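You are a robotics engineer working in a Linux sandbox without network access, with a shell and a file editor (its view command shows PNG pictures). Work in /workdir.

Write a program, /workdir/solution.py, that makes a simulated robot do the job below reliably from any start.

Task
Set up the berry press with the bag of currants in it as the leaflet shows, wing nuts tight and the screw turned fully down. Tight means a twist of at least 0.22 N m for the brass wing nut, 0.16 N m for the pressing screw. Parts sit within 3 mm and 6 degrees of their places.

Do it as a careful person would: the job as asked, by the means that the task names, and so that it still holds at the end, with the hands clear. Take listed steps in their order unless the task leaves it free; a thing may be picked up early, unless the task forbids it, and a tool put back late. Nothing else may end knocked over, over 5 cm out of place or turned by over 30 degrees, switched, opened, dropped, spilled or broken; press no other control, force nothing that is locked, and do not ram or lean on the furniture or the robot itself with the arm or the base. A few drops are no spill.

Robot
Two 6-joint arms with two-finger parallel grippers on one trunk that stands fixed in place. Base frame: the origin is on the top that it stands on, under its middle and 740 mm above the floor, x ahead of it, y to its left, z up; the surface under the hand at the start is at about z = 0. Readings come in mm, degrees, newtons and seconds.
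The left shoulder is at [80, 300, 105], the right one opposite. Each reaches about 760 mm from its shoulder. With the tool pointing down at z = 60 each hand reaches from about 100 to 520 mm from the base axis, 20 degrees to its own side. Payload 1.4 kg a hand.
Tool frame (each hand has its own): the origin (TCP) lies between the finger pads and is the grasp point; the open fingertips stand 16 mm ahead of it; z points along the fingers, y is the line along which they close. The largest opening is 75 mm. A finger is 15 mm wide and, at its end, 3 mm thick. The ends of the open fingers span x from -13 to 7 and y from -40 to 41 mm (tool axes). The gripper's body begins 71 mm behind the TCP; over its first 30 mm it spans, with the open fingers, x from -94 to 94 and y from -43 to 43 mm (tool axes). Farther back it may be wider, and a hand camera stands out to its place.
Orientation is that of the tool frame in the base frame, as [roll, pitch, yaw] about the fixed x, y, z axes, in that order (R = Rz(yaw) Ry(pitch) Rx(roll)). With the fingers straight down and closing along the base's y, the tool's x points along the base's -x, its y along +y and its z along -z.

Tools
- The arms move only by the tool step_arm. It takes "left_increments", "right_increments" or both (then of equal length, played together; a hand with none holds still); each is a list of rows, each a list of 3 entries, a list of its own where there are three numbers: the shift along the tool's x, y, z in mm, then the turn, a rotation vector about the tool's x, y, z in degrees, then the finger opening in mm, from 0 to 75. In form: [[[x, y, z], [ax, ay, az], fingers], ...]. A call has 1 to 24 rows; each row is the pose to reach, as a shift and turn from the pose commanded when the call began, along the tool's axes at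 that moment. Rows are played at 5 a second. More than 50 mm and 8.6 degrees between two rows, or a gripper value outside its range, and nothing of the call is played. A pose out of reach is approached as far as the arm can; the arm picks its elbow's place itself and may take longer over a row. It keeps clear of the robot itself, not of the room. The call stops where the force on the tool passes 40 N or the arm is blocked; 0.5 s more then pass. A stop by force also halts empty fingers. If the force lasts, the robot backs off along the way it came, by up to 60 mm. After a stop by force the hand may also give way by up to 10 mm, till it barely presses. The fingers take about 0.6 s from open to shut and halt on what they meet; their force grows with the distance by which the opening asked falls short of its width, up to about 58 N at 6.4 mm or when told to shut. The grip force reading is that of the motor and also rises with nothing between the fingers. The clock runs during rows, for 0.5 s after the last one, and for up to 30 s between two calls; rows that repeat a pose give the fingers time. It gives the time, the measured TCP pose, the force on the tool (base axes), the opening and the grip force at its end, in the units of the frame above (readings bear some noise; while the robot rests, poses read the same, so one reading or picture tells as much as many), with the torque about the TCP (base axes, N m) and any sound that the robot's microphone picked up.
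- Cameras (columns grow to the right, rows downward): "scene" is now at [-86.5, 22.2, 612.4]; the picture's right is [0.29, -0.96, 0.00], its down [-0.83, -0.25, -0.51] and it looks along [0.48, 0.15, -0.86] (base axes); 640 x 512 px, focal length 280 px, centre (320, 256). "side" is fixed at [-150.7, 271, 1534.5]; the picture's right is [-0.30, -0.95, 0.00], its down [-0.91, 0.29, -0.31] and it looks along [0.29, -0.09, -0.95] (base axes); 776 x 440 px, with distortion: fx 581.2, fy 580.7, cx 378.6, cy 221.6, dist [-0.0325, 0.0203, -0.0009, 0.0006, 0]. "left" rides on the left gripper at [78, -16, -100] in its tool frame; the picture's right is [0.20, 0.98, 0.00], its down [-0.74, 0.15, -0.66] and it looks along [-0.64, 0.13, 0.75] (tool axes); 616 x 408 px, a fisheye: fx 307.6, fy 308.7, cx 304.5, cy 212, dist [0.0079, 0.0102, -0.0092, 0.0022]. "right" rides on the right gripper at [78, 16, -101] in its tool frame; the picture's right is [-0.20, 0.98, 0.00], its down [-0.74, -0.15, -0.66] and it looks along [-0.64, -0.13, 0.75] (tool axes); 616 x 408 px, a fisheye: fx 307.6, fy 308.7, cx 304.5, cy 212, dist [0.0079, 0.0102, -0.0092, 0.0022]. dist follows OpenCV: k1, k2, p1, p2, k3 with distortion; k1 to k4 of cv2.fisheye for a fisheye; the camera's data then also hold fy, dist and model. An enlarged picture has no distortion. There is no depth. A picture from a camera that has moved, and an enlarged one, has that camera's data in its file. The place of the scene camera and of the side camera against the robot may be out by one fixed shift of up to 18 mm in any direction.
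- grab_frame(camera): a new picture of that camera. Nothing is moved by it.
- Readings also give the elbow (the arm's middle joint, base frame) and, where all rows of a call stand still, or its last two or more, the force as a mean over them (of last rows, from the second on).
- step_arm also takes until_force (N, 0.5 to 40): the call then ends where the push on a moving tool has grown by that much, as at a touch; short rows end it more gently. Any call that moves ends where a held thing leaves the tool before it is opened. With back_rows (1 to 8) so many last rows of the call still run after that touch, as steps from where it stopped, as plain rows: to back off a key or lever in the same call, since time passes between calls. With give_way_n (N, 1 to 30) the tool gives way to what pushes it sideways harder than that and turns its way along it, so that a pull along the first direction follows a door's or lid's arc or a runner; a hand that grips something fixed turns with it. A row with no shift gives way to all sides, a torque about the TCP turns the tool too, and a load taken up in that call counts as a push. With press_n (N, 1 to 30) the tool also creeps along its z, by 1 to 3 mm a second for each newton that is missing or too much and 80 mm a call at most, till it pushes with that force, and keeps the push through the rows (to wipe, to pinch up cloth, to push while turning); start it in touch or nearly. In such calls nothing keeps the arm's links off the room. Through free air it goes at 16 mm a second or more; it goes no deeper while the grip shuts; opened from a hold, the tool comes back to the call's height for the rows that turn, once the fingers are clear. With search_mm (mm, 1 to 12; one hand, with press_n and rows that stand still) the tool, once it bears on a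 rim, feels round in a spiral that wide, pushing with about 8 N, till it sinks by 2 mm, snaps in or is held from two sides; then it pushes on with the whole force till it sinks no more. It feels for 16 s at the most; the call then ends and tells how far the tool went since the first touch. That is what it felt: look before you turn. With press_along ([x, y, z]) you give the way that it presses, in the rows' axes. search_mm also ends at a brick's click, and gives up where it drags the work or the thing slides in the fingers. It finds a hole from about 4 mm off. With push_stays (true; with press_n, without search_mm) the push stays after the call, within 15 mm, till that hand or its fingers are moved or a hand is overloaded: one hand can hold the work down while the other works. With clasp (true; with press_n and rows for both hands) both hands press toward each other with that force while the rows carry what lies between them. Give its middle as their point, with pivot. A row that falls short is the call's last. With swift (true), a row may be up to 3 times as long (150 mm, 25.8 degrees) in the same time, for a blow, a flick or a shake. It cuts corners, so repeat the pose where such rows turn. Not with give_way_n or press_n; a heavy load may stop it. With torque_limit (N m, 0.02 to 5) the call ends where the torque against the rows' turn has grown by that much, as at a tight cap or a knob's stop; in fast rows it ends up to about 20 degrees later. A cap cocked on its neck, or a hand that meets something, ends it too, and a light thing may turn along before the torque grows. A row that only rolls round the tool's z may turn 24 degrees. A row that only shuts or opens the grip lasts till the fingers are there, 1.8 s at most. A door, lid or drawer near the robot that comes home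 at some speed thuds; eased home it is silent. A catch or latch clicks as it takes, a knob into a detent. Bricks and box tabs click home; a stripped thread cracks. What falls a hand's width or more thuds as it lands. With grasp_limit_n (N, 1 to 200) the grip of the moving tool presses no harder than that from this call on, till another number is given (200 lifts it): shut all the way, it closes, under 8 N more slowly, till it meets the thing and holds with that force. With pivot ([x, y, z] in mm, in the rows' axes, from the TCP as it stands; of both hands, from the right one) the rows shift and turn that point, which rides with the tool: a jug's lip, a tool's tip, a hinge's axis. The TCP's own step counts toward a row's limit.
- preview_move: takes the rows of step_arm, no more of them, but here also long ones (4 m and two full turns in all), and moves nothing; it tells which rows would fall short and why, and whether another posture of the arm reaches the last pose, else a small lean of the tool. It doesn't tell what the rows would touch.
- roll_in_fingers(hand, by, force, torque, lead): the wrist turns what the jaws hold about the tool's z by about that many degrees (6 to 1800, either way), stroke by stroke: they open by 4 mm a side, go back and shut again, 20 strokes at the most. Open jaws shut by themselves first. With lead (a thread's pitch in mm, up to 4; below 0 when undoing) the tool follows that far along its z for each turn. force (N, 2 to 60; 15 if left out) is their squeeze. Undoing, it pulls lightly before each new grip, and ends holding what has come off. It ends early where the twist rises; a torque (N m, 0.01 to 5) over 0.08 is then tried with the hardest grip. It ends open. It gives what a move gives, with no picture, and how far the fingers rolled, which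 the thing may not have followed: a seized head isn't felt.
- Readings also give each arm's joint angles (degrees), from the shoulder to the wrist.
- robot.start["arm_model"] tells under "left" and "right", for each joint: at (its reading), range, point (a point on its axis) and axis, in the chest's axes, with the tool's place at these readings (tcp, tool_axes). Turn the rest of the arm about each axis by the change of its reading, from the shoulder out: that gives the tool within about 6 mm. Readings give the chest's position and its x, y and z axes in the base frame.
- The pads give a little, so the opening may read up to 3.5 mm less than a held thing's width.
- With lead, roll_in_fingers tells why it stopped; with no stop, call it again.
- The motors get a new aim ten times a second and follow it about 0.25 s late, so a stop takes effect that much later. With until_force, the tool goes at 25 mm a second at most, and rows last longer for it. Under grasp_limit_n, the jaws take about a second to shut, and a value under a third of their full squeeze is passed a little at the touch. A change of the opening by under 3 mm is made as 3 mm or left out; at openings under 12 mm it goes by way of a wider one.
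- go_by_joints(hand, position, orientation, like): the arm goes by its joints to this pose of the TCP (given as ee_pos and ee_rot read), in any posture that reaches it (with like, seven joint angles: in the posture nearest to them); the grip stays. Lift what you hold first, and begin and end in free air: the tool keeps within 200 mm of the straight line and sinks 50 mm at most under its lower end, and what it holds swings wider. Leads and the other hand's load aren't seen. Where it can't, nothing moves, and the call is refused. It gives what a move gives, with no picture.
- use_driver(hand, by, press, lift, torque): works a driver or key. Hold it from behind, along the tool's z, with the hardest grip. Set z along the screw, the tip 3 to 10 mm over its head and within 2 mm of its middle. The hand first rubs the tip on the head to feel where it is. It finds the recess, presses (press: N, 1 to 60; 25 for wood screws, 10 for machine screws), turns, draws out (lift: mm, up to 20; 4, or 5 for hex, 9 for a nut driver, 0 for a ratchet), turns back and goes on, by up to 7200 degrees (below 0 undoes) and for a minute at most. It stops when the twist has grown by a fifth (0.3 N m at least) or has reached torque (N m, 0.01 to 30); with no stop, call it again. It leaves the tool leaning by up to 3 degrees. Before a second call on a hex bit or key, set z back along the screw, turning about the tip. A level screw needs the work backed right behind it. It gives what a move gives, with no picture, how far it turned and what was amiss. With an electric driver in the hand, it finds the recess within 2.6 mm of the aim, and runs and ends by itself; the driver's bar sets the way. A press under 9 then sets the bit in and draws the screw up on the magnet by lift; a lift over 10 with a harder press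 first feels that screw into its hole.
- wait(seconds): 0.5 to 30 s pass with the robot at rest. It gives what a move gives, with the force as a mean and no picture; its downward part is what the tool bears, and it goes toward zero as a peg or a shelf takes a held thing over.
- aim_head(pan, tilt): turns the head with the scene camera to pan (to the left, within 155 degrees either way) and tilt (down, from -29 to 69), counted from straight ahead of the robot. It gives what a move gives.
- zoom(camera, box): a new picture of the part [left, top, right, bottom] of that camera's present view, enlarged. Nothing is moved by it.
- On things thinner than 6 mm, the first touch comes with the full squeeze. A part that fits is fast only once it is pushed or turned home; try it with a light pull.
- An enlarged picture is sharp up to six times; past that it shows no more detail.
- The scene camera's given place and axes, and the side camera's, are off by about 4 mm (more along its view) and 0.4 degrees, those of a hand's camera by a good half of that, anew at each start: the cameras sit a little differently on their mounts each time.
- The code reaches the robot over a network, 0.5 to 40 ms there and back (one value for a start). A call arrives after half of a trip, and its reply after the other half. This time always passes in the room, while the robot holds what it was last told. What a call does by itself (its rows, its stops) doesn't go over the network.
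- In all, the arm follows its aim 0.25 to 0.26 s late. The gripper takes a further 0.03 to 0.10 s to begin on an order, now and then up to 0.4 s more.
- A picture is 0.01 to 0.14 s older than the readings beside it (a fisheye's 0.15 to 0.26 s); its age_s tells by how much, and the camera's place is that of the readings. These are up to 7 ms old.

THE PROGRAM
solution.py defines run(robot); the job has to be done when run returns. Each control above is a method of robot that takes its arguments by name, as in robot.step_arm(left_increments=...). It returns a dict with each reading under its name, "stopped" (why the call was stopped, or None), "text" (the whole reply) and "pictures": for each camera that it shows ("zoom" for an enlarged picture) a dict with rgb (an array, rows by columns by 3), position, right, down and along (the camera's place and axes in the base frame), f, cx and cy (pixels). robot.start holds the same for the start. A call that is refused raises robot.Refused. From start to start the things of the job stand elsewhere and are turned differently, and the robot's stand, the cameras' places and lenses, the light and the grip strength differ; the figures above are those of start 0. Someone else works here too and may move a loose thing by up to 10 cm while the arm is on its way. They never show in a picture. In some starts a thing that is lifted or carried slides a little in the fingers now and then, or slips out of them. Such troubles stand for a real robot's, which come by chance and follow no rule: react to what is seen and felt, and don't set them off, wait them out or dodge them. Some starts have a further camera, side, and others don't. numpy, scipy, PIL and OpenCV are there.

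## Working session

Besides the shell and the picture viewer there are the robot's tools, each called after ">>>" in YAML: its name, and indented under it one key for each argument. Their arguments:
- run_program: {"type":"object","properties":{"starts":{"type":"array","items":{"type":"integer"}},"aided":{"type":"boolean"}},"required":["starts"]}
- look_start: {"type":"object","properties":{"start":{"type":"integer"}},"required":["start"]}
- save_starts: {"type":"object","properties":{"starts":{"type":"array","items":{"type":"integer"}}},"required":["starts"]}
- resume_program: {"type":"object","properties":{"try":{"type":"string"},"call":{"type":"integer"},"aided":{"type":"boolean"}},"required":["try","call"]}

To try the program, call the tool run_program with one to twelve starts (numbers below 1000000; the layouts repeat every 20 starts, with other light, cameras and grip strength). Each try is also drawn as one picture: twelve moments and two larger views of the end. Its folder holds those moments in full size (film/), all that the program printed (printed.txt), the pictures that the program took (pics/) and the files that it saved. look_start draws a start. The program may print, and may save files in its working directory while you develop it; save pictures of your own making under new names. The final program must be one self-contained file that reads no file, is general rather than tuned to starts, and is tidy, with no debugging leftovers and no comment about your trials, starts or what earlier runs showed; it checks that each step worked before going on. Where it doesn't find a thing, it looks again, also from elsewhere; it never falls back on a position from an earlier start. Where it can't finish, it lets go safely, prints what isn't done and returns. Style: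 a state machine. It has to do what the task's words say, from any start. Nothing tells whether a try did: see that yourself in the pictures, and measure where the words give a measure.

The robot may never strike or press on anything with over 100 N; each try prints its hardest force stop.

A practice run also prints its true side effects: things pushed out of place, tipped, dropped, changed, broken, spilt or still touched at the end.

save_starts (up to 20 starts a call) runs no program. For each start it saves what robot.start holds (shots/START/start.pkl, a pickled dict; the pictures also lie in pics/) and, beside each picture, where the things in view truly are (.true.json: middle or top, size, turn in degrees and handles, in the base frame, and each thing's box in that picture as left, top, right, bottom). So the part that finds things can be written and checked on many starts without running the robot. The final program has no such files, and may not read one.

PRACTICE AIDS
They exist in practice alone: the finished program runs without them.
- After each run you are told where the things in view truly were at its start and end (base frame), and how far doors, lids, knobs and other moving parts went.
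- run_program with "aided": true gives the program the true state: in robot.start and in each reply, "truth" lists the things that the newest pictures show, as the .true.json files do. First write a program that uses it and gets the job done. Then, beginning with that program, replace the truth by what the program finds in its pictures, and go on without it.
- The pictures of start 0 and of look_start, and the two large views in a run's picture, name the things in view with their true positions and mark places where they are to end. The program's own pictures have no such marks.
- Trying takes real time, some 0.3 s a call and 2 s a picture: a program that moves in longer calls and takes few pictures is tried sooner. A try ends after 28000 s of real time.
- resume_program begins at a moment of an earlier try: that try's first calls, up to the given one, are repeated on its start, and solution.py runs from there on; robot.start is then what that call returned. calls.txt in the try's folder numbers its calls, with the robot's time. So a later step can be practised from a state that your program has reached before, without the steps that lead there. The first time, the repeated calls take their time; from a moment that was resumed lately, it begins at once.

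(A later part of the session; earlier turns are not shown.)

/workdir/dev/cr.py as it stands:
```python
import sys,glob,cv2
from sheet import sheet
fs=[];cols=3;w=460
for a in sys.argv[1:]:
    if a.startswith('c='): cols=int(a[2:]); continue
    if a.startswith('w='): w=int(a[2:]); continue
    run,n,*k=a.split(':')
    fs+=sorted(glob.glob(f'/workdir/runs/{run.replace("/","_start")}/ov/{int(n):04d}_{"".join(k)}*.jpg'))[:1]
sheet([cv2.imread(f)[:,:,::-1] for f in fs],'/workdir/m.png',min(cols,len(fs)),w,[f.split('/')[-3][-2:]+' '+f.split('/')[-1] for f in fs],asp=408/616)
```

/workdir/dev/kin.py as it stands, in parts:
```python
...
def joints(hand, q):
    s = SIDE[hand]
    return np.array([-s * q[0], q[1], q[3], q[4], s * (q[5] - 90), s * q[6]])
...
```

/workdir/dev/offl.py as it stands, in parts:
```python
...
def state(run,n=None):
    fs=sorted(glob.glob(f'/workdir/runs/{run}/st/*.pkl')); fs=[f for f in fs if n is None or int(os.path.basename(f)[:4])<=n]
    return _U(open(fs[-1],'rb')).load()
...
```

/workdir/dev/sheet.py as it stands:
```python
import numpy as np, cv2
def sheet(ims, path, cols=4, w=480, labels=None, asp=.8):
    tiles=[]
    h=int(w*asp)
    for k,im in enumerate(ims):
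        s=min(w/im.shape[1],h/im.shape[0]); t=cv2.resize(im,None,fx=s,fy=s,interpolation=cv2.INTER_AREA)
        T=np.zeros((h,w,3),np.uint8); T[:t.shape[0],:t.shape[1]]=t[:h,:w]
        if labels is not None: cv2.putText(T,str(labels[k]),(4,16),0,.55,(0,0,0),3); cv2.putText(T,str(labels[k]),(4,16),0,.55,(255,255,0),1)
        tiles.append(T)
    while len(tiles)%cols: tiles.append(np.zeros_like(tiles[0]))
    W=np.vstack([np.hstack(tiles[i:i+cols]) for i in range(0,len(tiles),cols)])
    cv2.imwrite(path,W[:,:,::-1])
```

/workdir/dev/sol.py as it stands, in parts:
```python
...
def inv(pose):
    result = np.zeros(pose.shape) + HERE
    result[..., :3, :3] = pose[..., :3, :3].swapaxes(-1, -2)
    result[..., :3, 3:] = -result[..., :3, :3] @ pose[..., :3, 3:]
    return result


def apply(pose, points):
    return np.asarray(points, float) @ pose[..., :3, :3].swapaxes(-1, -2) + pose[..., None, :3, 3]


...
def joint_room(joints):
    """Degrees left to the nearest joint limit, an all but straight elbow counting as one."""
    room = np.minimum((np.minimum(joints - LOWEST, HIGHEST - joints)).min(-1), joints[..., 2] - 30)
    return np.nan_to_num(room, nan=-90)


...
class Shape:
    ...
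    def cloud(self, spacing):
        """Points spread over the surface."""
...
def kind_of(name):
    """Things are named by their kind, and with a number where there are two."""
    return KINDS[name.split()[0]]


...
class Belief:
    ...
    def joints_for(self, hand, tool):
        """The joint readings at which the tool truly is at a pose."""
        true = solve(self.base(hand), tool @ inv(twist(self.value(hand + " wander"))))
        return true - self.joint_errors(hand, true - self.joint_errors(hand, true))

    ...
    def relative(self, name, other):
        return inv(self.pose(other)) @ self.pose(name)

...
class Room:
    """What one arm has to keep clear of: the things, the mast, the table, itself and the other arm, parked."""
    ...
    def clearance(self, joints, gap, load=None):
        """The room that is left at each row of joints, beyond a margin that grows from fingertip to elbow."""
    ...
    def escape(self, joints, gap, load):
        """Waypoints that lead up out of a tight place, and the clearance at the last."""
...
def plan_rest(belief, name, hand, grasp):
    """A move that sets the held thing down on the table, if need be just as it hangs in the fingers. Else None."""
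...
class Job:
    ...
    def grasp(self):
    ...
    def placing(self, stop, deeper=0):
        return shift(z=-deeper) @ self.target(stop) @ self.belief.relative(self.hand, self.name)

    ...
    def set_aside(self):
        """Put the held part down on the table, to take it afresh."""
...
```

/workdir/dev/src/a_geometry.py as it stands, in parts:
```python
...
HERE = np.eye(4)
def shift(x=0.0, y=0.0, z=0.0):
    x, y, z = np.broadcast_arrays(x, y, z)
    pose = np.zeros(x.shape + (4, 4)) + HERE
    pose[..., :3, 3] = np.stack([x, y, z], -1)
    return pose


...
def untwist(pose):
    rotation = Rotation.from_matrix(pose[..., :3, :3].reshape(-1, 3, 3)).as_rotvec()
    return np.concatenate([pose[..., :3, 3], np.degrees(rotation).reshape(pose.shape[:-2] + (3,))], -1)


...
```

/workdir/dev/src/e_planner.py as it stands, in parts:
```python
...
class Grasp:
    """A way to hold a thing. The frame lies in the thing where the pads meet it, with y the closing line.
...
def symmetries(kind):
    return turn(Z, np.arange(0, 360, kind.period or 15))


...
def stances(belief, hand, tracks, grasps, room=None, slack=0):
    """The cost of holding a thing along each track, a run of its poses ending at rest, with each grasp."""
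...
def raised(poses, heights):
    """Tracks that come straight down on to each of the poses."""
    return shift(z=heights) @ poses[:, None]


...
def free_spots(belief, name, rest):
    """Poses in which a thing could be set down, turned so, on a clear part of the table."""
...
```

```bash
cd /workdir/dev; W=190 ./lg 050_start101 86 127 'see . press' | cut -c1-200
```

```text
[86 156] >l 13r 232.8 141.8 -114.0 | -26.2 -3.6 -67.5 g22 @ 415.4 158.6 140.6 F 3.2 -1.4 2.0 M 0.00 0.02 -0.03 gap 22.2 0.1 
[87 156] see l half 1 OK q0.65 v0.50 inn 2.7 -1.4 -0.2 -0.2 -0.0 0.2 | at 409.4 109.9 0.0
[87 156] == grasp | left half half 1 wall 220
[88 159] >l 4r 6.6 2.1 21.2 | -0.4 -0.1 -0.5 g22 @ 418.7 160.3 120.9 F -2.3 -0.1 -0.2 M -0.02 0.02 -0.02 gap 22.2 0.0 
[89 159] see l half 1 OK q0.65 v0.59 inn 1.1 -0.9 -0.7 -0.1 -0.0 0.1 | at 409.8 110.8 0.0
[90 160] >l 5r 5.3 0.9 19.6 | -0.1 0.1 -0.2 g22 @ 422.2 161.7 100.7 F -0.7 -0.5 1.7 M 0.03 0.01 -0.03 gap 22.2 0.1 
[91 160] see l half 1 OK q0.64 v0.62 inn 0.2 0.1 -0.3 -0.0 0.1 -0.1 | at 409.7 110.8 0.0
[92 162] >l 3r 0.0 0.0 0.0 g0 grasp_limit_n=60 @ 422.2 161.8 100.4 F -2.4 -1.3 0.9 M 0.05 0.00 -0.05 gap 6.0 58.1 
[93 163] >l 4r -10.7 0.7 -22.6 g0 @ 421.9 161.6 122.3 F -0.6 1.3 -3.9 M 0.04 -0.05 -0.05 gap 6.0 57.6 
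[94 163] see l half 1 OK q0.69 v0.59 inn -0.1 -0.4 0.4 -0.1 0.4 0.1 | at 409.9 111.4 22.2
[94 163] == carry | left half half 1 wall 229
[95 167] >l 13r 5.7 -228.1 -64.0 | 7.7 -1.1 14.2 g0 @ 326.7 -46.8 173.5 F -2.9 4.8 -5.0 M 0.05 -0.10 0.00 gap 6.0 57.4 
[96 167] see l grid NO | press 0.1 0.7 29.7 -0.4 0.5 179.8
[96 167] see l half 1 OK q0.73 v0.58 inn 0.2 0.1 0.2 -0.0 -0.1 0.0 | press 2.5 9.9 69.7 -0.3 -0.9 89.8
[96 167] == fit | left half half 1 wall 235
[97 169] >l 5r 6.8 -6.2 19.4 | 0.5 0.3 -0.4 g0 @ 324.6 -53.5 152.0 F 0.6 -3.1 0.1 M 0.06 -0.04 -0.03 gap 6.0 57.9 
[98 169] see l grid OK q0.74 v0.11 inn -0.0 4.6 -1.1 -5.1 0.2 4.4 | press 0.1 0.5 29.6 -0.2 0.5 179.8
[98 169] see l half 1 OK q0.67 v0.59 inn 0.1 -0.1 -0.2 -0.1 0.0 0.0 | press 1.0 4.4 47.9 0.2 -0.4 90.2
[99 170] >l 4r 3.5 -4.0 10.9 | 0.4 -0.0 0.1 g0 @ 324.5 -56.8 141.9 F 0.0 -1.0 0.4 M 0.07 -0.03 -0.04 gap 6.0 58.2 
[100 170] see l grid OK q0.76 v0.17 inn -0.1 3.1 0.2 -4.8 -0.2 2.7 | press 0.2 0.5 29.6 -0.1 0.4 179.9
[100 170] see l half 1 OK q0.66 v0.58 inn -0.5 -0.1 -0.1 -0.1 -0.1 0.1 | press 1.4 0.8 38.2 -0.1 -0.2 90.1
[101 171] >l 2r 0.6 -0.8 0.7 | 0.1 0.1 0.0 g0 @ 324.2 -57.5 140.3 F -0.9 2.3 -1.7 M 0.07 -0.08 -0.02 gap 6.0 57.7 
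[102 171] see l grid OK q0.75 v0.18 inn -0.5 3.5 -0.5 -4.2 -0.1 2.2 | press 0.4 0.3 29.5 -0.0 0.3 179.9
[102 171] see l half 1 OK q0.64 v0.57 inn -0.1 0.2 0.3 0.0 -0.1 -0.0 | press 0.9 0.5 36.8 0.1 -0.2 90.1
[102 171] == release | left half half 1 wall 244
[103 172] >l 1r 0.0 0.0 0.0 g22 @ 324.8 -58.8 141.5 F 1.0 -1.3 2.1 M 0.04 -0.03 -0.04 gap 21.9 0.1 
[104 174] >l 5r -10.8 0.8 -39.1 | 0.3 -0.2 -0.1 g22 @ 319.5 -55.7 180.7 F -1.3 2.4 -1.8 M 0.00 -0.03 -0.05 gap 21.9 0.1 
[104 174] == check | left half half 1 wall 246
[105 174] see l half 1 OK q0.68 v0.44 inn 2.3 1.4 -0.3 -0.2 -0.2 0.3 | press 0.4 0.7 35.7 -0.1 -0.3 90.3
[105 174] == plan | right half half 1 wall 248
[106 180] >l 24r 547.2 582.8 -270.8 | -62.0 -7.5 -102.8 g22 @ 121.8 763.8 178.1 F 0.0 4.8 2.9 M -0.07 0.00 0.00 gap 21.9 0.1 
[107 183] >l 9r 70.7 338.8 -60.9 | -24.5 -3.9 -29.5 g22 @ -222.2 690.4 184.4 F -0.4 1.7 1.4 M -0.06 0.00 0.08 gap 21.9 0.0 
[107 183] == approach | right half half 2 right lean 24 w6.4 cost 2.0 final True wall 256
[108 188] >r 24r 620.4 349.2 -482.0 | -75.5 5.5 -109.6 g22 @ 525.0 -248.5 150.6 F -1.1 0.1 -0.5 M 0.04 -0.04 0.00 gap 22.8 0.0 
[109 191] >r 13r 244.0 431.7 -121.0 | -30.7 5.2 -60.3 g22 @ 192.5 140.2 136.2 F -0.3 0.3 1.4 M 0.03 0.02 -0.02 gap 22.8 0.1 
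[110 191] see r half 2 OK q0.72 v0.64 inn -1.7 0.5 0.0 0.1 0.1 -0.3 | at 137.1 174.5 0.0
[110 191] == grasp | right half half 2 wall 264
[111 193] >r 4r 0.7 0.9 19.4 | 0.0 -0.1 0.2 g22 @ 193.3 145.4 118.4 F -0.1 0.0 1.6 M -0.04 -0.02 0.02 gap 22.8 0.0 
[112 193] see r half 2 OK q0.72 v0.69 inn -0.3 -0.2 -0.6 0.0 0.0 0.0 | at 137.0 174.5 0.0
[113 195] >r 5r 2.2 0.6 18.4 | -0.0 -0.3 0.1 g22 @ 193.9 150.6 98.6 F 0.4 2.7 1.2 M -0.03 0.04 -0.02 gap 22.8 0.1 
[114 195] see r half 2 OK q0.67 v0.76 inn -0.2 -0.4 0.3 -0.1 0.2 -0.0 | at 136.9 174.5 0.0
[115 196] >r 2r -1.3 0.5 -1.4 | -0.1 -0.3 -0.0 g22 @ 193.5 151.2 98.8 F 0.3 -0.8 -0.4 M 0.00 -0.03 0.00 gap 22.8 0.0 
[116 196] see r half 2 OK q0.67 v0.75 inn -0.3 -0.4 0.4 0.1 0.1 0.1 | at 136.7 174.5 0.0
[117 197] >r 2r -1.0 0.4 -1.5 | -0.1 -0.2 -0.1 g22 @ 193.5 153.2 102.3 F 0.7 1.5 -0.6 M 0.05 -0.03 0.01 gap 22.8 0.0 
[118 197] see r half 2 OK q0.71 v0.69 inn -0.2 -0.7 0.2 0.1 -0.0 0.0 | at 136.6 174.5 0.0
[119 198] >r 2r 1.1 0.5 0.0 | -0.0 0.2 0.0 g22 @ 192.9 151.9 100.4 F 2.2 5.0 0.9 M -0.01 0.02 0.02 gap 22.8 0.0 
[120 198] see r half 2 OK q0.68 v0.74 inn 0.0 0.1 0.1 0.0 0.0 0.0 | at 136.6 174.5 0.0
[121 200] >r 3r 0.0 0.0 0.0 g0 grasp_limit_n=60 @ 192.9 151.6 101.3 F -1.2 -3.8 -0.3 M 0.06 -0.07 -0.03 gap 6.3 58.3 
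[122 201] >r 4r -10.3 0.3 -22.8 g0 @ 193.8 151.4 126.3 F -0.3 -2.9 -1.9 M 0.05 -0.08 0.00 gap 6.0 58.1 
[123 201] see r half 2 OK q0.74 v0.72 inn -11.1 11.5 -13.3 11.6 8.8 -3.2 | at 154.3 197.7 20.3
[123 201] == carry | right half half 2 wall 279
[123 201] !! Trouble there is no clear way for the right arm
[123 201] == recover | right half half 2 wall 279
[124 201] see r half 2 OK q0.75 v0.71 inn -0.2 -1.7 -2.5 -0.5 2.0 1.3 | at 151.8 198.8 18.8
[125 202] >r 4r -6.2 0.2 -13.7 g0 @ 193.7 150.9 141.4 F -1.0 -5.7 -4.6 M 0.05 -0.07 -0.02 gap 6.0 57.9 
[125 202] == set_aside | right half half 2 wall 282
[125 202] == carry | right half half 2 wall 282
[125 202] !! Trouble there is no clear way for the right arm
[125 202] == recover | right half half 2 wall 282
[126 202] see r half 2 OK q0.73 v0.72 inn -0.3 0.1 -0.3 -0.0 0.0 0.2 | at 151.3 198.7 33.7
[127 204] >r 4r -6.2 0.2 -13.7 g0 @ 193.8 150.9 156.1 F -2.0 -5.3 -4.4 M 0.03 -0.06 0.02 gap 6.0 57.5 
[127 204] == set_aside | right half half 2 wall 286
[127 204] == carry | right half half 2 wall 286
[127 204] !! Trouble there is no clear way for the right arm
[127 204] == recover | right half half 2 wall 286
```

```bash
cd /workdir/dev && sed -n 122,470p src/e_planner.py
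```

```text
          "yoke": yoke_grasps, "nut": nut_grasps, "screw": screw_grasps}


@cache
def grasps_of(kind):
    """The grasps of a kind of thing in which the open fingers are clear of it, but for those that its symmetry adds."""
    surface = cKDTree(KINDS[kind].shape.cloud(2))

    def clear(grasp):
        balls = arm_balls("left", round(grasp.opening))[6]
        return (surface.query(apply(grasp.tool, balls[:, :3]))[0] > balls[:, 3] + 1).all()

    return list(filter(clear, GRASPS[kind]()))


def symmetries(kind):
    return turn(Z, np.arange(0, 360, kind.period or 15))


class Room:
    """What one arm has to keep clear of: the things, the mast, the table, itself and the other arm, parked."""
    FAR = 25

    def __init__(self, belief, hand, without=(), above_all=False):
        self.belief, self.hand = belief, hand
        self.floor = TALLEST_PART if belief.missing and above_all else -2
        clouds = [MAST.cloud(8), TRUNK.cloud(8)]
        for name in belief.places:
            if name not in without and belief.places[name].parent not in SIDE:
                shape = kind_of(name).shape
                clouds.append(apply(belief.pose(name), shape.cloud(3 if shape.radius < 170 else 8)))
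        other = other_hand(hand)
        centres, radii = balls_at(other, WIDE_OPEN, belief.frames(other, park_joints(other)))
        around = ball(1, HERE)[0][::4]
        clouds.append((centres[:, None] + radii[:, None, None] * around)[radii > 9].reshape(-1, 3))
        self.tree = cKDTree(np.vstack(clouds), balanced_tree=False, compact_nodes=False)

    def clearance(self, joints, gap, load=None):
        """The room that is left at each row of joints, beyond a margin that grows from fingertip to elbow."""
        frames = self.belief.frames(self.hand, joints)
        centres, radii = balls_at(self.hand, gap, frames)
        radii = radii + np.minimum(0.25 * radii, 6)
        if load is not None:
            centres = np.concatenate([centres, apply(frames[-1], load)], 1)
            radii = np.r_[radii, np.full(len(load), 3)]
        room = centres[..., 2] - radii - self.floor
        room[:, :10] = self.FAR
        for group in (radii < 8, (radii >= 8) & (radii < 30), radii >= 30):
            distance = self.tree.query(centres[:, group], distance_upper_bound=radii[group].max() + self.FAR)[0]
            room[:, group] = np.minimum(room[:, group], distance - radii[group])
        column, wrist = slice(0, 8), slice(18, None, 2)
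        own = norm(centres[:, column, None] - centres[:, None, wrist]) - radii[column, None] - radii[wrist]
        own[:, :3] -= 14
        return np.minimum(np.minimum(room[:, 3:].min(1, initial=self.FAR), own.min((1, 2))), self.FAR)

    def along(self, legs, count, gap, load):
        """The least clearance on each leg, a pair of postures, tested so many times."""
        joints = np.linspace(legs[:, 0], legs[:, 1], count + 1, axis=1)[:, 1:]
        return self.clearance(joints.reshape(-1, 6), gap, load).reshape(len(legs), -1).min(1)

    def escape(self, joints, gap, load):
        """Waypoints that lead up out of a tight place, and the clearance at the last."""
        random = np.random.default_rng(0)
        path, room = [joints], self.clearance(joints[None], gap, load)[0]
        while room < 1.5 * TRAVEL_CLEARANCE and len(path) < 9:
            tool = self.belief.frames(self.hand, path[-1])[-1]
            middle = shift(*(tool[:3, 3] if load is None else apply(tool, load).mean(0)))
            steps = random.normal(0, (8, 8, 5, 5, 5, 5), (90, 6)) * random.uniform(0, 1, (90, 1)) + (0, 0, 22, 0, 0, 0)
            ends = self.belief.joints_for(self.hand, middle @ twist(steps) @ inv(middle) @ tool)
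            ends = ends[joint_room(ends) > min(joint_room(path[-1]), 4)]
            if not len(ends):
                break
            rooms = self.clearance(ends, gap, load)
            best = np.argsort(-rooms - 0.4 * np.minimum(joint_room(ends), 20) + 0.15 * norm(ends - path[-1]))[:20]
            legs = np.stack([np.tile(path[-1], (len(best), 1)), ends[best]], 1)
            best = best[self.along(legs, 6, gap, load) > min(room - 0.7, 5)]
            if not len(best):
                break
            path.append(ends[best[0]])
            room = rooms[best[0]]
        return path, room

    def cross(self, start, end, gap, load, needed, count, spread):
        """Waypoints of a short way, low with a load, through a net of so many postures. Else None."""
        @cache
        def clear(a, b):
            return self.along(nodes[None, [a, b]], int(norm(nodes[a] - nodes[b]) / 1.2) + 1, gap, load)[0] >= needed

        random = np.random.default_rng(0)
        detours = random.normal((0, -18, 0, -8, 0, 0), (9, 12, 16, 18, 7, 9), (count, 6))
        detours *= random.uniform(0, spread, (count, 1))
        nodes = start + random.uniform(-0.2, 1.2, (count, 1)).clip(0, 1) * (end - start) + detours
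        nodes = np.clip(nodes, LOWEST + (8, 50, 35, 4, 8, 3), HIGHEST - 3)
        nodes = np.vstack([start, end, nodes[self.clearance(nodes, gap, load) > needed + 3]])
        tips = links(HERE, nodes)[-1][:, :3, 3]
        lengths = norm(nodes[:, None] - nodes) + 0.15 * norm(tips[:, None] - tips)
        near = lengths.argsort(1).argsort(1) < np.where(np.arange(len(nodes)) < 2, 40, 14)[:, None]
        near[0, 1] = True
        heights = (tips[:, None, 2] + tips[:, 2]).clip(0) * (load is not None)
        costs = (near | near.T) * (5 + lengths * (1 + heights / 400))
        for _ in range(200):
            onward, path = dijkstra(costs, indices=1, return_predecessors=True)[1], [0]
            while onward[path[-1]] >= 0:
                path.append(onward[path[-1]])
            blocked = [leg for leg in itertools.pairwise(path) if not clear(*leg)]
            if not blocked:
                break
            for a, b in blocked:
                costs[a, b] = costs[b, a] = 0
        if blocked or len(path) == 1:
            return None
        kept = [0]
        while kept[-1] != 1:
            kept.append(next(node for node in path[::-1] if clear(kept[-1], node)))
        return list(nodes[kept[1:]])

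    def route(self, goal, gap, load=None):
        """A way from where the arm is to the goal, as waypoints that lead out, across and in. Else None."""
        out, first = self.escape(self.belief.joints[self.hand], gap, load)
        back, last = self.escape(goal, gap, load)
        for count, spread, wanted in zip((0, 250, 1000, 1200), (0, 1.5, 3, 3), (TRAVEL_CLEARANCE,) * 3 + (5,)):
            if across := self.cross(out[-1], back[-1], gap, load, min(first - 1, last - 1, wanted), count, spread):
                return out[1:], across, back[-2::-1]
        return None


def joint_cost(joints):
    """How awkward a run of postures is; infinite where one is out of reach."""
    room = joint_room(joints).min(-1)
    backward = np.maximum(abs(joints[..., 0]) - 90, 0)
    strain = np.nan_to_num((backward / 15) ** 2 + (joints[..., 4] / 70) ** 2 + (joints[..., 5] / 140) ** 2).mean(-1)
    return np.where(room > 1, strain + np.maximum(1 - room / 13, 0) ** 2 * 3.5, np.inf)


def back_off(tool, distance, rise=1):
    """The tool drawn back along its fingers, and as much upward as the rise says."""
    way = np.multiply.outer(rise, (0, 0, 1)) - tool[..., :3, 2]
    return shift(*np.moveaxis(way / norm(way)[..., None] * distance, -1, 0)) @ tool


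HOVER = 40
REGRASP, EASY, AWKWARD = 2.5, 5.5, 12
SIGHT = np.array([-0.57, 0, 0.82])


def stances(belief, hand, tracks, grasps, room=None, slack=0):
    """The cost of holding a thing along each track, a run of its poses ending at rest, with each grasp."""
    costs = np.full((len(tracks), len(grasps)), np.inf)
    for column, grasp in enumerate(grasps):
        rests, balls = tracks[:, -1] @ grasp.tool, arm_balls(hand, round(grasp.opening))[6]
        rows = np.flatnonzero(rests[:, 2, 2] < -0.15)
        rows = rows[(rests[rows, 2, :3] @ balls[:, :3].T - balls[:, 3]).min(1) + rests[rows, 2, 3] > -2]
        if not len(rows):
            continue
        hovers = [back_off(rests[rows, None], distance, grasp.rise) for distance in (HOVER / 2, HOVER)]
        joints = belief.joints_for(hand, np.concatenate([tracks[rows] @ grasp.tool, *hovers], 1))
        strain = joint_cost(joints)
        best = np.argsort(strain)[:min(np.isfinite(strain).sum(), 10)]
        if room is None:
            costs[rows, column] = strain
        elif len(best):
            shut, opened = (room.clearance(part.reshape(-1, 6), gap).reshape(len(best), -1).min(1)
                            for part, gap in ((joints[best, :-3], grasp.width), (joints[best, -3:], grasp.opening)))
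            clearance = np.minimum(shut, opened)
            crowding = np.where(clearance > 0, 3 / (1 + abs(clearance)), 3 - clearance)
            costs[rows[best], column] = np.where(clearance > -slack, strain[best] + crowding, np.inf)
    return costs


@dataclass
class Move:
    """One carrying of a thing: the turn that names its pose for the grasp, and the pose in which it ends."""
    hand: str
    grasp: Grasp
    symmetry: np.ndarray
    seat: np.ndarray
    lift: float
    cost: float
    final: bool = True


def raised(poses, heights):
    """Tracks that come straight down on to each of the poses."""
    return shift(z=heights) @ poses[:, None]


def unfitness(name, grasp):
    """How ill a grasp serves to fit a part: the bag can hide the basket, and a nut has to be seen from above."""
    if grasp.rough:
        return np.inf
    if name.startswith("nut") and not grasp.rise:
        slant = np.degrees(np.arccos(-grasp.tool[2, :3] @ SIGHT))
        return (slant / 30) ** 2 if slant < 72 else np.inf
    return 3 * (name == "bag" and grasp.lean > 32)


def plan_move(belief, name, tracks, in_place, banned, slack):
    """The best next move of a thing toward one of the tracks: straight there, or to a place to regrasp it.

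    With slack, the hand may come so much nearer to other things in picking it up.
    """
    kind, grasps = kind_of(name), grasps_of(name.split()[0])
    lift = 0 if in_place else 45 if belief.places[name].parent == "holder" else 25
    own = np.array([grasp.cost for grasp in grasps])
    turns = symmetries(kind)
    rooms = {hand: Room(belief, hand, [name]) for hand in SIDE}
    if in_place:
        turns = inv(belief.pose(name)) @ shift(*belief.pose(name)[:3, 3] - tracks[0, -1, :3, 3]) @ tracks[:, -1]
        turns = symmetries(kind)[[abs(wrap(yaw_of(symmetries(kind)) - yaw)).argmin() for yaw in yaw_of(turns)]]
    starts = raised(belief.pose(name) @ turns, [lift, 0])
    picks = {hand: stances(belief, hand, starts, grasps, rooms[hand], slack) + own for hand in SIDE}
    for hand, grasp in banned:
        unlikeness = norm(untwist(inv(grasp.tool) @ [other.tool for other in grasps]))
        picks[hand] += (grasp in grasps) * 1.5 * np.exp(-(unlikeness / 25) ** 2)

    def best(hand, tracks, places):
        totals = picks[hand].min(0) + places.min(0)
        column = totals.argmin()
        row = picks[hand][:, column].argmin()
        return Move(hand, grasps[column], turns[row], tracks[row if in_place else places[:, column].argmin(), -1],
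                    lift, totals[column])

    unfit = np.array([unfitness(name, grasp) for grasp in grasps])
    places = {hand: stances(belief, hand, tracks, grasps, rooms[hand]) + unfit for hand in SIDE}
    choice = min((best(hand, tracks, places[hand]) for hand in SIDE), key=lambda move: move.cost)
    goals = {hand: places[hand].min(0) for hand in SIDE}
    for rest in () if in_place else kind.rests:
        righter = tilt_of(rest) < tilt_of(belief.pose(name)) - 15
        if choice.cost < (EASY if rest is kind.rests[0] else AWKWARD if righter else np.inf):
            break
        stops = raised((free_spots(belief, name, rest)[:, None] @ turns).reshape(-1, 4, 4), [25, 0])
        rough = {hand: stances(belief, hand, stops, grasps).reshape(-1, len(turns), len(grasps)).min(1)
                 for hand in SIDE}
        stops = stops.reshape(-1, len(turns), 2, 4, 4)
        first = np.min([rough[hand] + picks[hand].min(0) for hand in SIDE], (0, 2))
        second = np.min([rough[hand] + own + goals[hand] for hand in SIDE], (0, 2))
        for stop in stops[np.argsort(first + second)[:min(np.isfinite(first + second).sum(), 8)]]:
            there = {hand: stances(belief, hand, stop, grasps, rooms[hand]) for hand in SIDE}
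            move = min((best(hand, stop, there[hand]) for hand in SIDE), key=lambda move: move.cost)
            onward = min((there[hand].min(0) + own + goals[hand]).min() for hand in SIDE)
            move.cost, move.final = REGRASP + 0.5 * move.cost + onward, False
            choice = min(choice, move, key=lambda move: move.cost)
        for hand in SIDE:
            goals[hand] = np.minimum(goals[hand], (rough[hand] + second[:, None]).min(0, initial=np.inf) + REGRASP)
    return choice if np.isfinite(choice.cost) else None


def plan_rest(belief, name, hand, grasp):
    """A move that sets the held thing down on the table, if need be just as it hangs in the fingers. Else None."""
    hanging = Grasp(HERE, 16, 0, 0).tool @ inv(grasp.tool)
    for rest in (*kind_of(name).rests, shift(*-hanging[:3, 3]) @ hanging):
        spots = (free_spots(belief, name, rest)[:, None] @ symmetries(kind_of(name))).reshape(-1, 4, 4)
        costs = stances(belief, hand, raised(spots, [25, 0]), [grasp], Room(belief, hand))[:, 0]
        if np.isfinite(costs).any():
            return Move(hand, grasp, HERE, spots[costs.argmin()], 25, costs.min(), False)
    return None


def free_spots(belief, name, rest):
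    """Poses in which a thing could be set down, turned so, on a clear part of the table."""
    kind, press = kind_of(name), belief.pose("press")
    others = [apply(belief.pose(other), kind_of(other).shape.cloud(8)) for other in belief.places if other != name]
    spots = np.array(list(itertools.product(range(120, 500, 50), range(-550, 551, 50))))
    spots = spots[abs(spots[:, 1] - press[1, 3]) < 500]
    clear = cKDTree(np.vstack(others + [MAST.cloud(8)])[:, :2]).query(spots)[0] > kind.shape.radius + 22
    spots = spots[clear][np.argsort(norm(spots[clear] - (250, 0)))[:24]]
    yaws = turn(Z, np.arange(0, 360 if tilt_of(rest) else kind.period or 1, 30))
    return (shift(*spots.T)[:, None] @ yaws @ kind.lying(rest)).reshape(-1, 4, 4)


def plan_shove(belief, name, attempt):
    """A hand, and the poses of its tool, with which the shut fingers push a thing toward more room. Else None."""
    pose, spots = belief.pose(name), free_spots(belief, name, HERE)[:, :3, 3]
    loose = [part for part in PARTS if part in belief.places and belief.places[part].parent == "table"]
    others, fixed = Surroundings(belief, name), Surroundings(belief, name, loose)
    points = apply(pose, kind_of(name).shape.cloud(4))
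    middle, tracks, costs, random = points.mean(0), [], [], np.random.default_rng(attempt)
    for way, length in itertools.product(turn(Z, np.arange(0, 360, 15))[:, :3, :3], (45, 75, 110)):
        slid = shift(*np.outer(way[:, 0], np.linspace(15, length, 6))) @ pose
        if fixed.near(slid, 5).any():
            continue
        crowding = 60 * others.near(slid, 8).mean() + 8 * others.near(slid, 25).mean() + random.uniform(0, 2)
        crowding += sum(others.near(slid[-1], distance).any() for distance in (8, 25, 45))
        local = (points - middle) @ way
        along = local[abs(local[:, 1]) < 8, 0].min() - 18 + np.array([0, 0, 0, 0.5, 1]) * (length + 12)
        remoteness = norm((spots - middle - length * way[:, 0])[:, :2]).min(initial=300)
        for height in (points[:, 2].min() + 5, max(middle[2] - 5, 5)):
            tracks.append((*middle[:2], height) + np.outer(along, way[:, 0]) + np.outer((45, 22, 0, 0, 0), (0, 0, 1)))
            costs.append(remoteness / 25 + crowding + height / 60)
    if not tracks:
        return None
    leans = [Grasp(HERE, lean, 0, 0).tool for lean in (-20, 8, 30, 50)]
    leans = (turn(Z, np.arange(0, 360, 30))[:, None] @ leans).reshape(-1, 1, 4, 4)
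    tools, options = (shift(*np.moveaxis(tracks, -1, 0))[:, None] @ leans).reshape(-1, 5, 4, 4), []
    for hand in SIDE:
        joints = belief.joints_for(hand, tools)
        totals = joint_cost(joints) + np.repeat(costs, len(leans))
        whole, firm = Room(belief, hand), Room(belief, hand, loose)
        for rows in np.array_split(np.argsort(totals)[:np.isfinite(totals).sum()], 24):
            for room, leg, count in ((whole, [2, 2], 1), (whole, [2, 0], 3), (firm, [2, 3], 6), (firm, [3, 4], 4)):
                rows = rows[room.along(joints[rows][:, leg], count, 0, None) > 1] if len(rows) else rows
            if len(rows):
                options.append((totals[rows[0]], hand, tools[rows[0]]))
                break
    return min(options, key=lambda option: option[0])[1:] if options else None


def viewpoint(belief, hand, point, distance, wrist):
    """Joints, near to these two wrist angles, from which a hand's camera looks down at a point. Else None."""
    bearing, lean, roll, far = np.array(list(itertools.product(
        range(0, 360, 15), range(0, 71, 10), range(-120, 121, 20), (distance, 1.25 * distance)))).T
    aims = camera_mount(hand) + np.outer(far, (-0.41, 0, 0.91))
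    tools = shift(*point) @ turn(Z, bearing) @ turn(Y, -lean) @ DOWN @ turn(Z, roll) @ shift(*-aims.T)
    slant = np.degrees(np.arccos((apply(tools, [camera_mount(hand)])[:, 0, 2] - point[2]) / far))
    joints = belief.joints_for(hand, tools)
    costs = norm(joints[:, 4:] - wrist) + 0.2 * norm(joints - belief.joints[hand]) + slant + far / 2
    fit = (joint_room(joints) > 6) & (slant < 45)
    joints = joints[fit][np.argsort(costs[fit])[:400]]
    if not len(joints):
        return None
    return next(iter(joints[Room(belief, hand, above_all=True).clearance(joints, WIDE_OPEN) >= Room.FAR]), None)


NUT_OPENING, ENTRY_HEIGHT = 54, 32
STIR_RADIUS, BAR_LEAD = 40, 20
MOST_STROKES, MOST_STIRS = 45, 70


@dataclass
class Turning:
    """How a hand goes round a thread: its tool's pose at bearing zero, and the torques met while it ran freely.

    With a radius the tool keeps its orientation and circles; without, it swings from the first bearing to the last.
    It comes and goes best near the bearing of entry.
    """
    hand: str
    tool: np.ndarray
    radius: float = 0
    first: float = 0
    last: float = 0
    entry: float = 0
    drags: list = field(default_factory=list)

    @property
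    def drag(self):
        return np.clip(np.median(self.drags or [0.1]), 0.03, 0.2)

    def tools(self, centre, bearings):
        if self.radius:
```

```bash
cd /workdir/dev && ls /workdir/runs/050_start101/st | tail -15; cat t54.py | head -30; python3 cr.py 050/101:120:half2_ok 050/101:123:half2_ok 050/101:126:half2_ok 050/101:140:half2_ok c=2 w=616; cat /workdir/runs/050_start101/log.txt | tail -12 | cut -c1-220
```

```text
0102_171.30_release.pkl
0104_174.00_check.pkl
0105_174.00_plan.pkl
0107_182.70_approach.pkl
0110_191.20_grasp.pkl
0123_200.80_carry.pkl
0125_202.50_set_aside.pkl
0127_204.10_set_aside.pkl
0129_205.70_set_aside.pkl
0131_207.20_set_aside.pkl
0133_208.80_set_aside.pkl
0135_209.70_set_aside.pkl
0137_210.90_set_aside.pkl
0139_212.10_set_aside.pkl
0141_213.20_set_aside.pkl
from offl import *
# the survey on stored scene pictures: anything true rejected, anything false adopted?
import re
for run in sorted(glob.glob('/workdir/runs/03[468]_start*')):
    run=os.path.basename(run); s=int(run.split('start')[1]); T=truth(s)
    j=state(run,int(sorted(glob.glob(f'/workdir/runs/{run}/st/*_calibrate.pkl'))[0].split('/')[-1][:4])); b=j.belief; e=j.eyes; e.doubtful=set()
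    old=set(b.places)
    zs=[int(os.path.basename(f)[:3]) for f in sorted(glob.glob(f'/workdir/runs/{run}/pics/0[0-3]*_zoom.json'))]
    for n in PARTS:
        if n in b.places and b.places[n].parent=='table': del b.places[n]
    views=[e.top_view(picture(run,z),tile,150) for z,tile in zip(zs[4:14],TILES)]
    e.identify_missing(views)
    bad=[n for n in PARTS if n in b.places and b.places[n].parent=='table' and min([norm(apply(P,[kind_of(n).shape.centre])[0,:2]-b.middle(n)[:2]) for k,P in T.items() if k.split()[0]==n.split()[0]] or [999])>25]
    print(run,'lost',sorted(old-set(b.places)),'new',sorted(set(b.places)-old),'false',bad,'doubtful',sorted(e.doubtful))
[141 213] == carry | right half half 2  wall 306
[141 213] !! Trouble there is no clear way for the right arm
[141 213] == give_up | right half half 2  wall 306
[141 213] == set_aside | right half half 2  wall 306
[141 213] == carry | right half half 2  wall 306
[141 213] !! Trouble there is no clear way for the right arm
[141 213] !! Trouble there is no clear way for the right arm
[141 213] == finish | right half half 2  wall 306
[142 214]   > step_arm r 1r 0.0 0.0 -0.0 | 0.0 0.0 0.0 g75  @ 192.0 146.3 212.5 F 0.3 2.7 0.3 M -0.03 -0.03 -0.02 gap 75.0 0.0  
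[143 220]   > step_arm r 24r 715.5 -344.9 -325.8 | 66.0 -5.9 113.0 g75  @ 330.8 -698.4 194.7 F 1.4 -0.6 2.0 M 0.05 0.01 0.00 gap 75.0 0.2  
[144 223]   > step_arm r 14r 271.7 -444.7 -170.4 | 42.7 -4.5 55.6 g75  @ -215.1 -690.5 177.2 F -3.4 -5.5 2.8 M 0.04 -0.07 0.05 gap 75.0 0.0  
[144 223] FINAL {'grid': '0.4 0.3 29.5 -0.0 0.3 179.9', 'left half': '0.4 0.7 35.7 -0.1 -0.3 90.3'}
```

View /workdir/m.png

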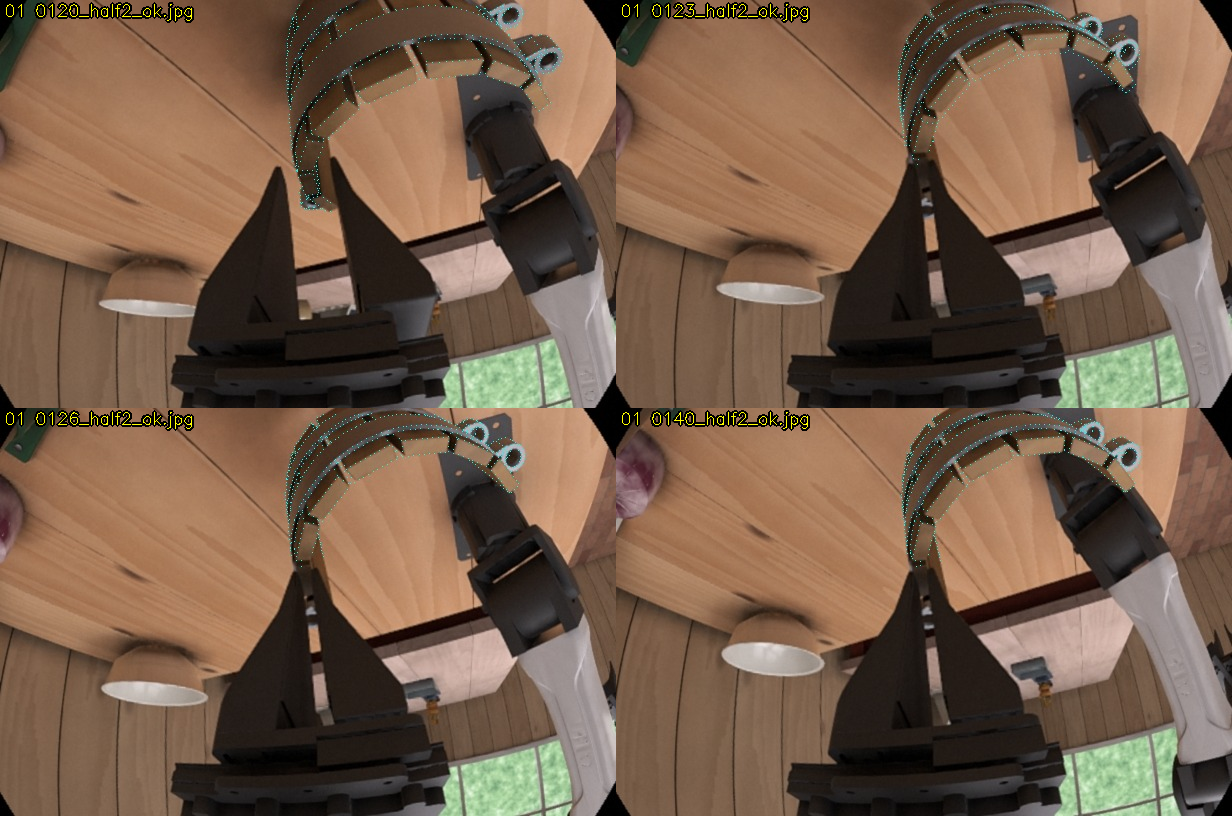

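```bash
cd /workdir/dev && export OMP_NUM_THREADS=1 && cat offl.py | head -40; cat > t61.py <<'E'
from offl import *
import time
for call in (123,125,133):
    j=state('050_start101',call); b=j.belief; h=j.hand
    print('---',call,'joints',b.joints[h].round(0),'room',joint_room(b.joints[h]).round(1))
    if call>123:
        g=j.move.grasp; frame=b.relative(h,j.name)@inv(g.tool)@g.frame
        mv=plan_rest(b,j.name,h,replace(g,frame=frame)); print('rest',mv and (mv.seat[:3,3].round(0),mv.cost))
        j.set_aside()
    goal=b.joints_for(h,j.placing(j.way[0])); print('goal',goal.round(0),joint_room(goal))
    load=apply(b.relative(j.name,h),kind_of(j.name).shape.cloud(7)); r=Room(b,h)
    print('clear start',r.clearance(b.joints[h][None],6,load),r.clearance(b.joints[h][None],6))
    if np.isfinite(goal).all():
        print('clear goal',r.clearance(goal[None],6,load),r.clearance(goal[None],6))
        o,f=r.escape(b.joints[h],6,load); k,l=r.escape(goal,6,load); print(len(o),f,len(k),l)
E
python3 t61.py
```

```text
from sol import *
import sol,pickle,time,json,glob
from sheet import sheet
np.set_printoptions(precision=2,suppress=True,linewidth=170)
def truth(s):
    th={}
    for f in glob.glob(f'/workdir/shots/{s%20}/pics/*.true.json'):
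        for t in json.load(open(f))['things']: th[(t['name'],tuple(t['centre']))]=t
    out={}
    for t in th.values():
        n=t['name']; k=[k for k in('holder','grid','half','pin','bag','disc','yoke','nut','screw','leaflet','basin') if k in n][0]
        c=t['centre']; T=shift(c[0],c[1])@turn(Z,t['yaw'])
        if k in('grid','yoke'): T=T@turn(Z,90)
        if k=='half': T=T@turn(Z,180)@shift(-26.5)
        if k=='pin': T=T@shift(z=6)
        if k=='screw': T=T@KINDS['screw'].rests[0]@shift(z=-43) if t['tilt']>45 else T@shift(z=6)
        if k=='screw' and t['tilt']>45: T[2,3]=6.6
        if k=='leaflet': T=T@turn(Z,90)@shift(-96)
        if k in('half','pin','nut'): k+=' 2' if k+' 1' in out else ' 1'
        out[k]=T
    return out
class FakeRig:
    def __init__(s,b): s.belief=b; s.gap={h:75 for h in SIDE}
def mkpic(d):
    p=Picture.__new__(Picture); p.__dict__.update(d); p.camera='scene'; return p
def draw(eyes,pic,names=None,scale=1):
    b=eyes.belief; im=cv2.resize(pic.rgb,None,fx=scale,fy=scale,interpolation=cv2.INTER_CUBIC).copy()
    for n in names or b.places:
        T=inv(b.eye(pic))@b.pose(n); f=Fit(pic,kind_of(n).shape,T,np.zeros((6,6)),eyes.cover(pic,[n]))
        for u,v in ((f.trace(T)[1]+.5)*scale-.5).round().astype(int): im[v,u]=(0,255,255)
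    return im
def load(s):
    L=pickle.load(open(f'/workdir/runs/006_start{s}/log.pkl','rb'))[:-1]
    b=Belief(); b.joints=L[0][2]; return b,Eyes(FakeRig(b)),{t:mkpic(d) for t,d,_ in L}
STARTS=[0,1,2,3,4,6,7,8,10,13,15,17]
import os
class _U(pickle.Unpickler):
    def persistent_load(s,i): return None if i=='robot' else getattr(sol,i[2:])
def state(run,n=None):
    fs=sorted(glob.glob(f'/workdir/runs/{run}/st/*.pkl')); fs=[f for f in fs if n is None or int(os.path.basename(f)[:4])<=n]
--- 123 joints [73. 33. 63. 60.  2.  2.] room 24.6
goal [26. 20. 60. 95. 12. 35.] -9.736676398245564
clear start [4.53] [25.]
clear goal [10.52] [25.]
2 25.0 4 24.345287164934113
--- 125 joints [73. 34. 58. 65.  2.  2.] room 20.5
rest None
goal [27. 21. 58. 96.  9. 33.] -11.109165261334695
clear start [17.35] [25.]
clear goal [10.52] [25.]
2 25.0 4 24.3453501551385
--- 133 joints [73. 47. 20. 89.  2.  2.] room -10.1
rest None
goal [27. 21. 58. 96.  9. 32.] -11.222810709582205
clear start [25.] [25.]
clear goal [10.52] [25.]
1 25.0 4 24.345348713805425
```

```bash
cd /workdir/dev && export OMP_NUM_THREADS=1 && sed -n 1,60p src/e_planner.py; grep -n "def joint_room" -A8 src/a_geometry.py; grep -n "^LOWEST\|^HIGHEST" src/a_geometry.py; cat > t61.py <<'E'
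from offl import *
j=state('050_start101',125); b=j.belief; h=j.hand; name=j.name
g=j.move.grasp; frame=b.relative(h,j.name)@inv(g.tool)@g.frame; grasp=replace(g,frame=frame)
print(untwist(g.tool),untwist(grasp.tool),untwist(b.relative(h,name)))
hanging = Grasp(HERE, 16, 0, 0).tool @ inv(grasp.tool)
for rest in (*kind_of(name).rests, shift(*-hanging[:3, 3]) @ hanging):
    spots = (free_spots(b, name, rest)[:, None] @ symmetries(kind_of(name))).reshape(-1, 4, 4)
    c0=stances(b,h,raised(spots,[25,0]),[grasp])[:,0]
    c1=stances(b,h,raised(spots,[25,0]),[grasp],Room(b,h))[:,0]
    print(len(spots),np.isfinite(c0).sum(),np.isfinite(c1).sum(), np.unique(spots[:,:2,3].round(-1),axis=0)[:30].tolist() if rest is kind_of(name).rests[0] else '')
    for i in np.argsort(c0)[:4]:
        if np.isfinite(c0[i]):
            J=b.joints_for(h,spots[i]@grasp.tool); print('   ',spots[i][:3,3],c0[i].round(1),J.round(0),Room(b,h).clearance(J[None],6))
E
python3 t61.py
```

```text
# ---------------------------------------------------------------------------------- planning

WIDE_OPEN = 75
TRAVEL_CLEARANCE = 12
TALLEST_PART = 92
LEANS = (-24, -12, 0, 8, 16, 24, 32, 40, 48, 56)
STEEP_LEANS = (-56, -44, -32, -16, 0, 16, 32, 44, 56)


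class Trouble(Exception):
    """Something did not go as it should."""


def park_joints(hand):
    return np.array([125 * SIDE[hand], 20, 75, 45, 0, 0.0])


@dataclass(frozen=True, eq=False)
class Grasp:
    """A way to hold a thing. The frame lies in the thing where the pads meet it, with y the closing line.

    In a rough grasp the thing may turn as the fingers shut: it only serves to move it into the open.
    """
    frame: np.ndarray
    lean: float
    width: float
    opening: float
    cost: float = 0
    round: bool = False
    rise: float = 1
    rough: bool = False

    @cached_property
    def tool(self):
        """The tool's pose in the thing's axes. However it leans, the fingertips end in the frame's xy plane."""
        angle = np.radians(self.lean)
        lowest = 2.5 * np.cos(angle) + (10 * np.sin(angle) if angle > 0 else -7 * np.sin(angle))
        return self.frame @ shift(z=lowest) @ turn(Y, -self.lean) @ DOWN @ shift(1, 0, 2.5 - FINGERTIP)


ACROSS, BOTH_WAYS = turn(Z, 90), turn(Z, [90, -90])
BESIDE = ACROSS @ turn(Y, -90) @ shift(z=-4)


def family(frame, width, spare, cost=0, leans=LEANS, **more):
    """The grasps at one spot, with the fingers opened so much wider on each side before they shut."""
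    opening = min(width + 2 * spare, WIDE_OPEN)
    return [Grasp(frame, lean, width, opening, cost + (lean / 32) ** 2, **more) for lean in leans]


def grid_grasps():
    yield from family(shift(z=4) @ ACROSS, 10.6, 7)
    for way in BOTH_WAYS:
        yield from family(shift(23, 0, 7) @ way, 56.7, 7, 0.6)
        yield from family(shift(37.5, 0, 7) @ way, 27.7, 7, 0.8)


def half_grasps():
    """By a stave at its top and, for a half that has fallen over, at its foot, by the last stave's edge or by a lug."""
139:def joint_room(joints):
140-    """Degrees left to the nearest joint limit, an all but straight elbow counting as one."""
141-    room = np.minimum((np.minimum(joints - LOWEST, HIGHEST - joints)).min(-1), joints[..., 2] - 30)
142-    return np.nan_to_num(room, nan=-90)
143-
144-
145-def gravity_torques(joints):
146-    frames = links(HERE, joints)
147-    torques = np.zeros(joints.shape)
87:LOWEST = np.array([-148, -88, 2, -88, -86, -118.0])
88:HIGHEST = np.array([148, 118, 175, 85, 86, 118.0])
[  36.83   42.9    97.32 -161.94   50.05   34.42] [ 35.58  44.87 105.09 171.12 -51.1  -14.7 ] [ 35.58  44.87 105.09 171.12 -51.1  -14.7 ]
288 0 0 [[190.0, 150.0], [190.0, 200.0], [190.0, 250.0], [190.0, 300.0], [190.0, 350.0], [200.0, 140.0], [200.0, 160.0], [200.0, 190.0], [200.0, 210.0], [200.0, 240.0], [200.0, 260.0], [200.0, 290.0], [200.0, 310.0], [200.0, 340.0], [200.0, 360.0], [210.0, 130.0], [210.0, 170.0], [210.0, 180.0], [210.0, 220.0], [210.0, 230.0], [210.0, 270.0], [210.0, 280.0], [210.0, 320.0], [210.0, 330.0], [210.0, 370.0], [220.0, 120.0], [220.0, 170.0], [220.0, 180.0], [220.0, 220.0], [220.0, 230.0]]
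288 0 0 
288 0 0 
288 0 0 
288 0 0 
```

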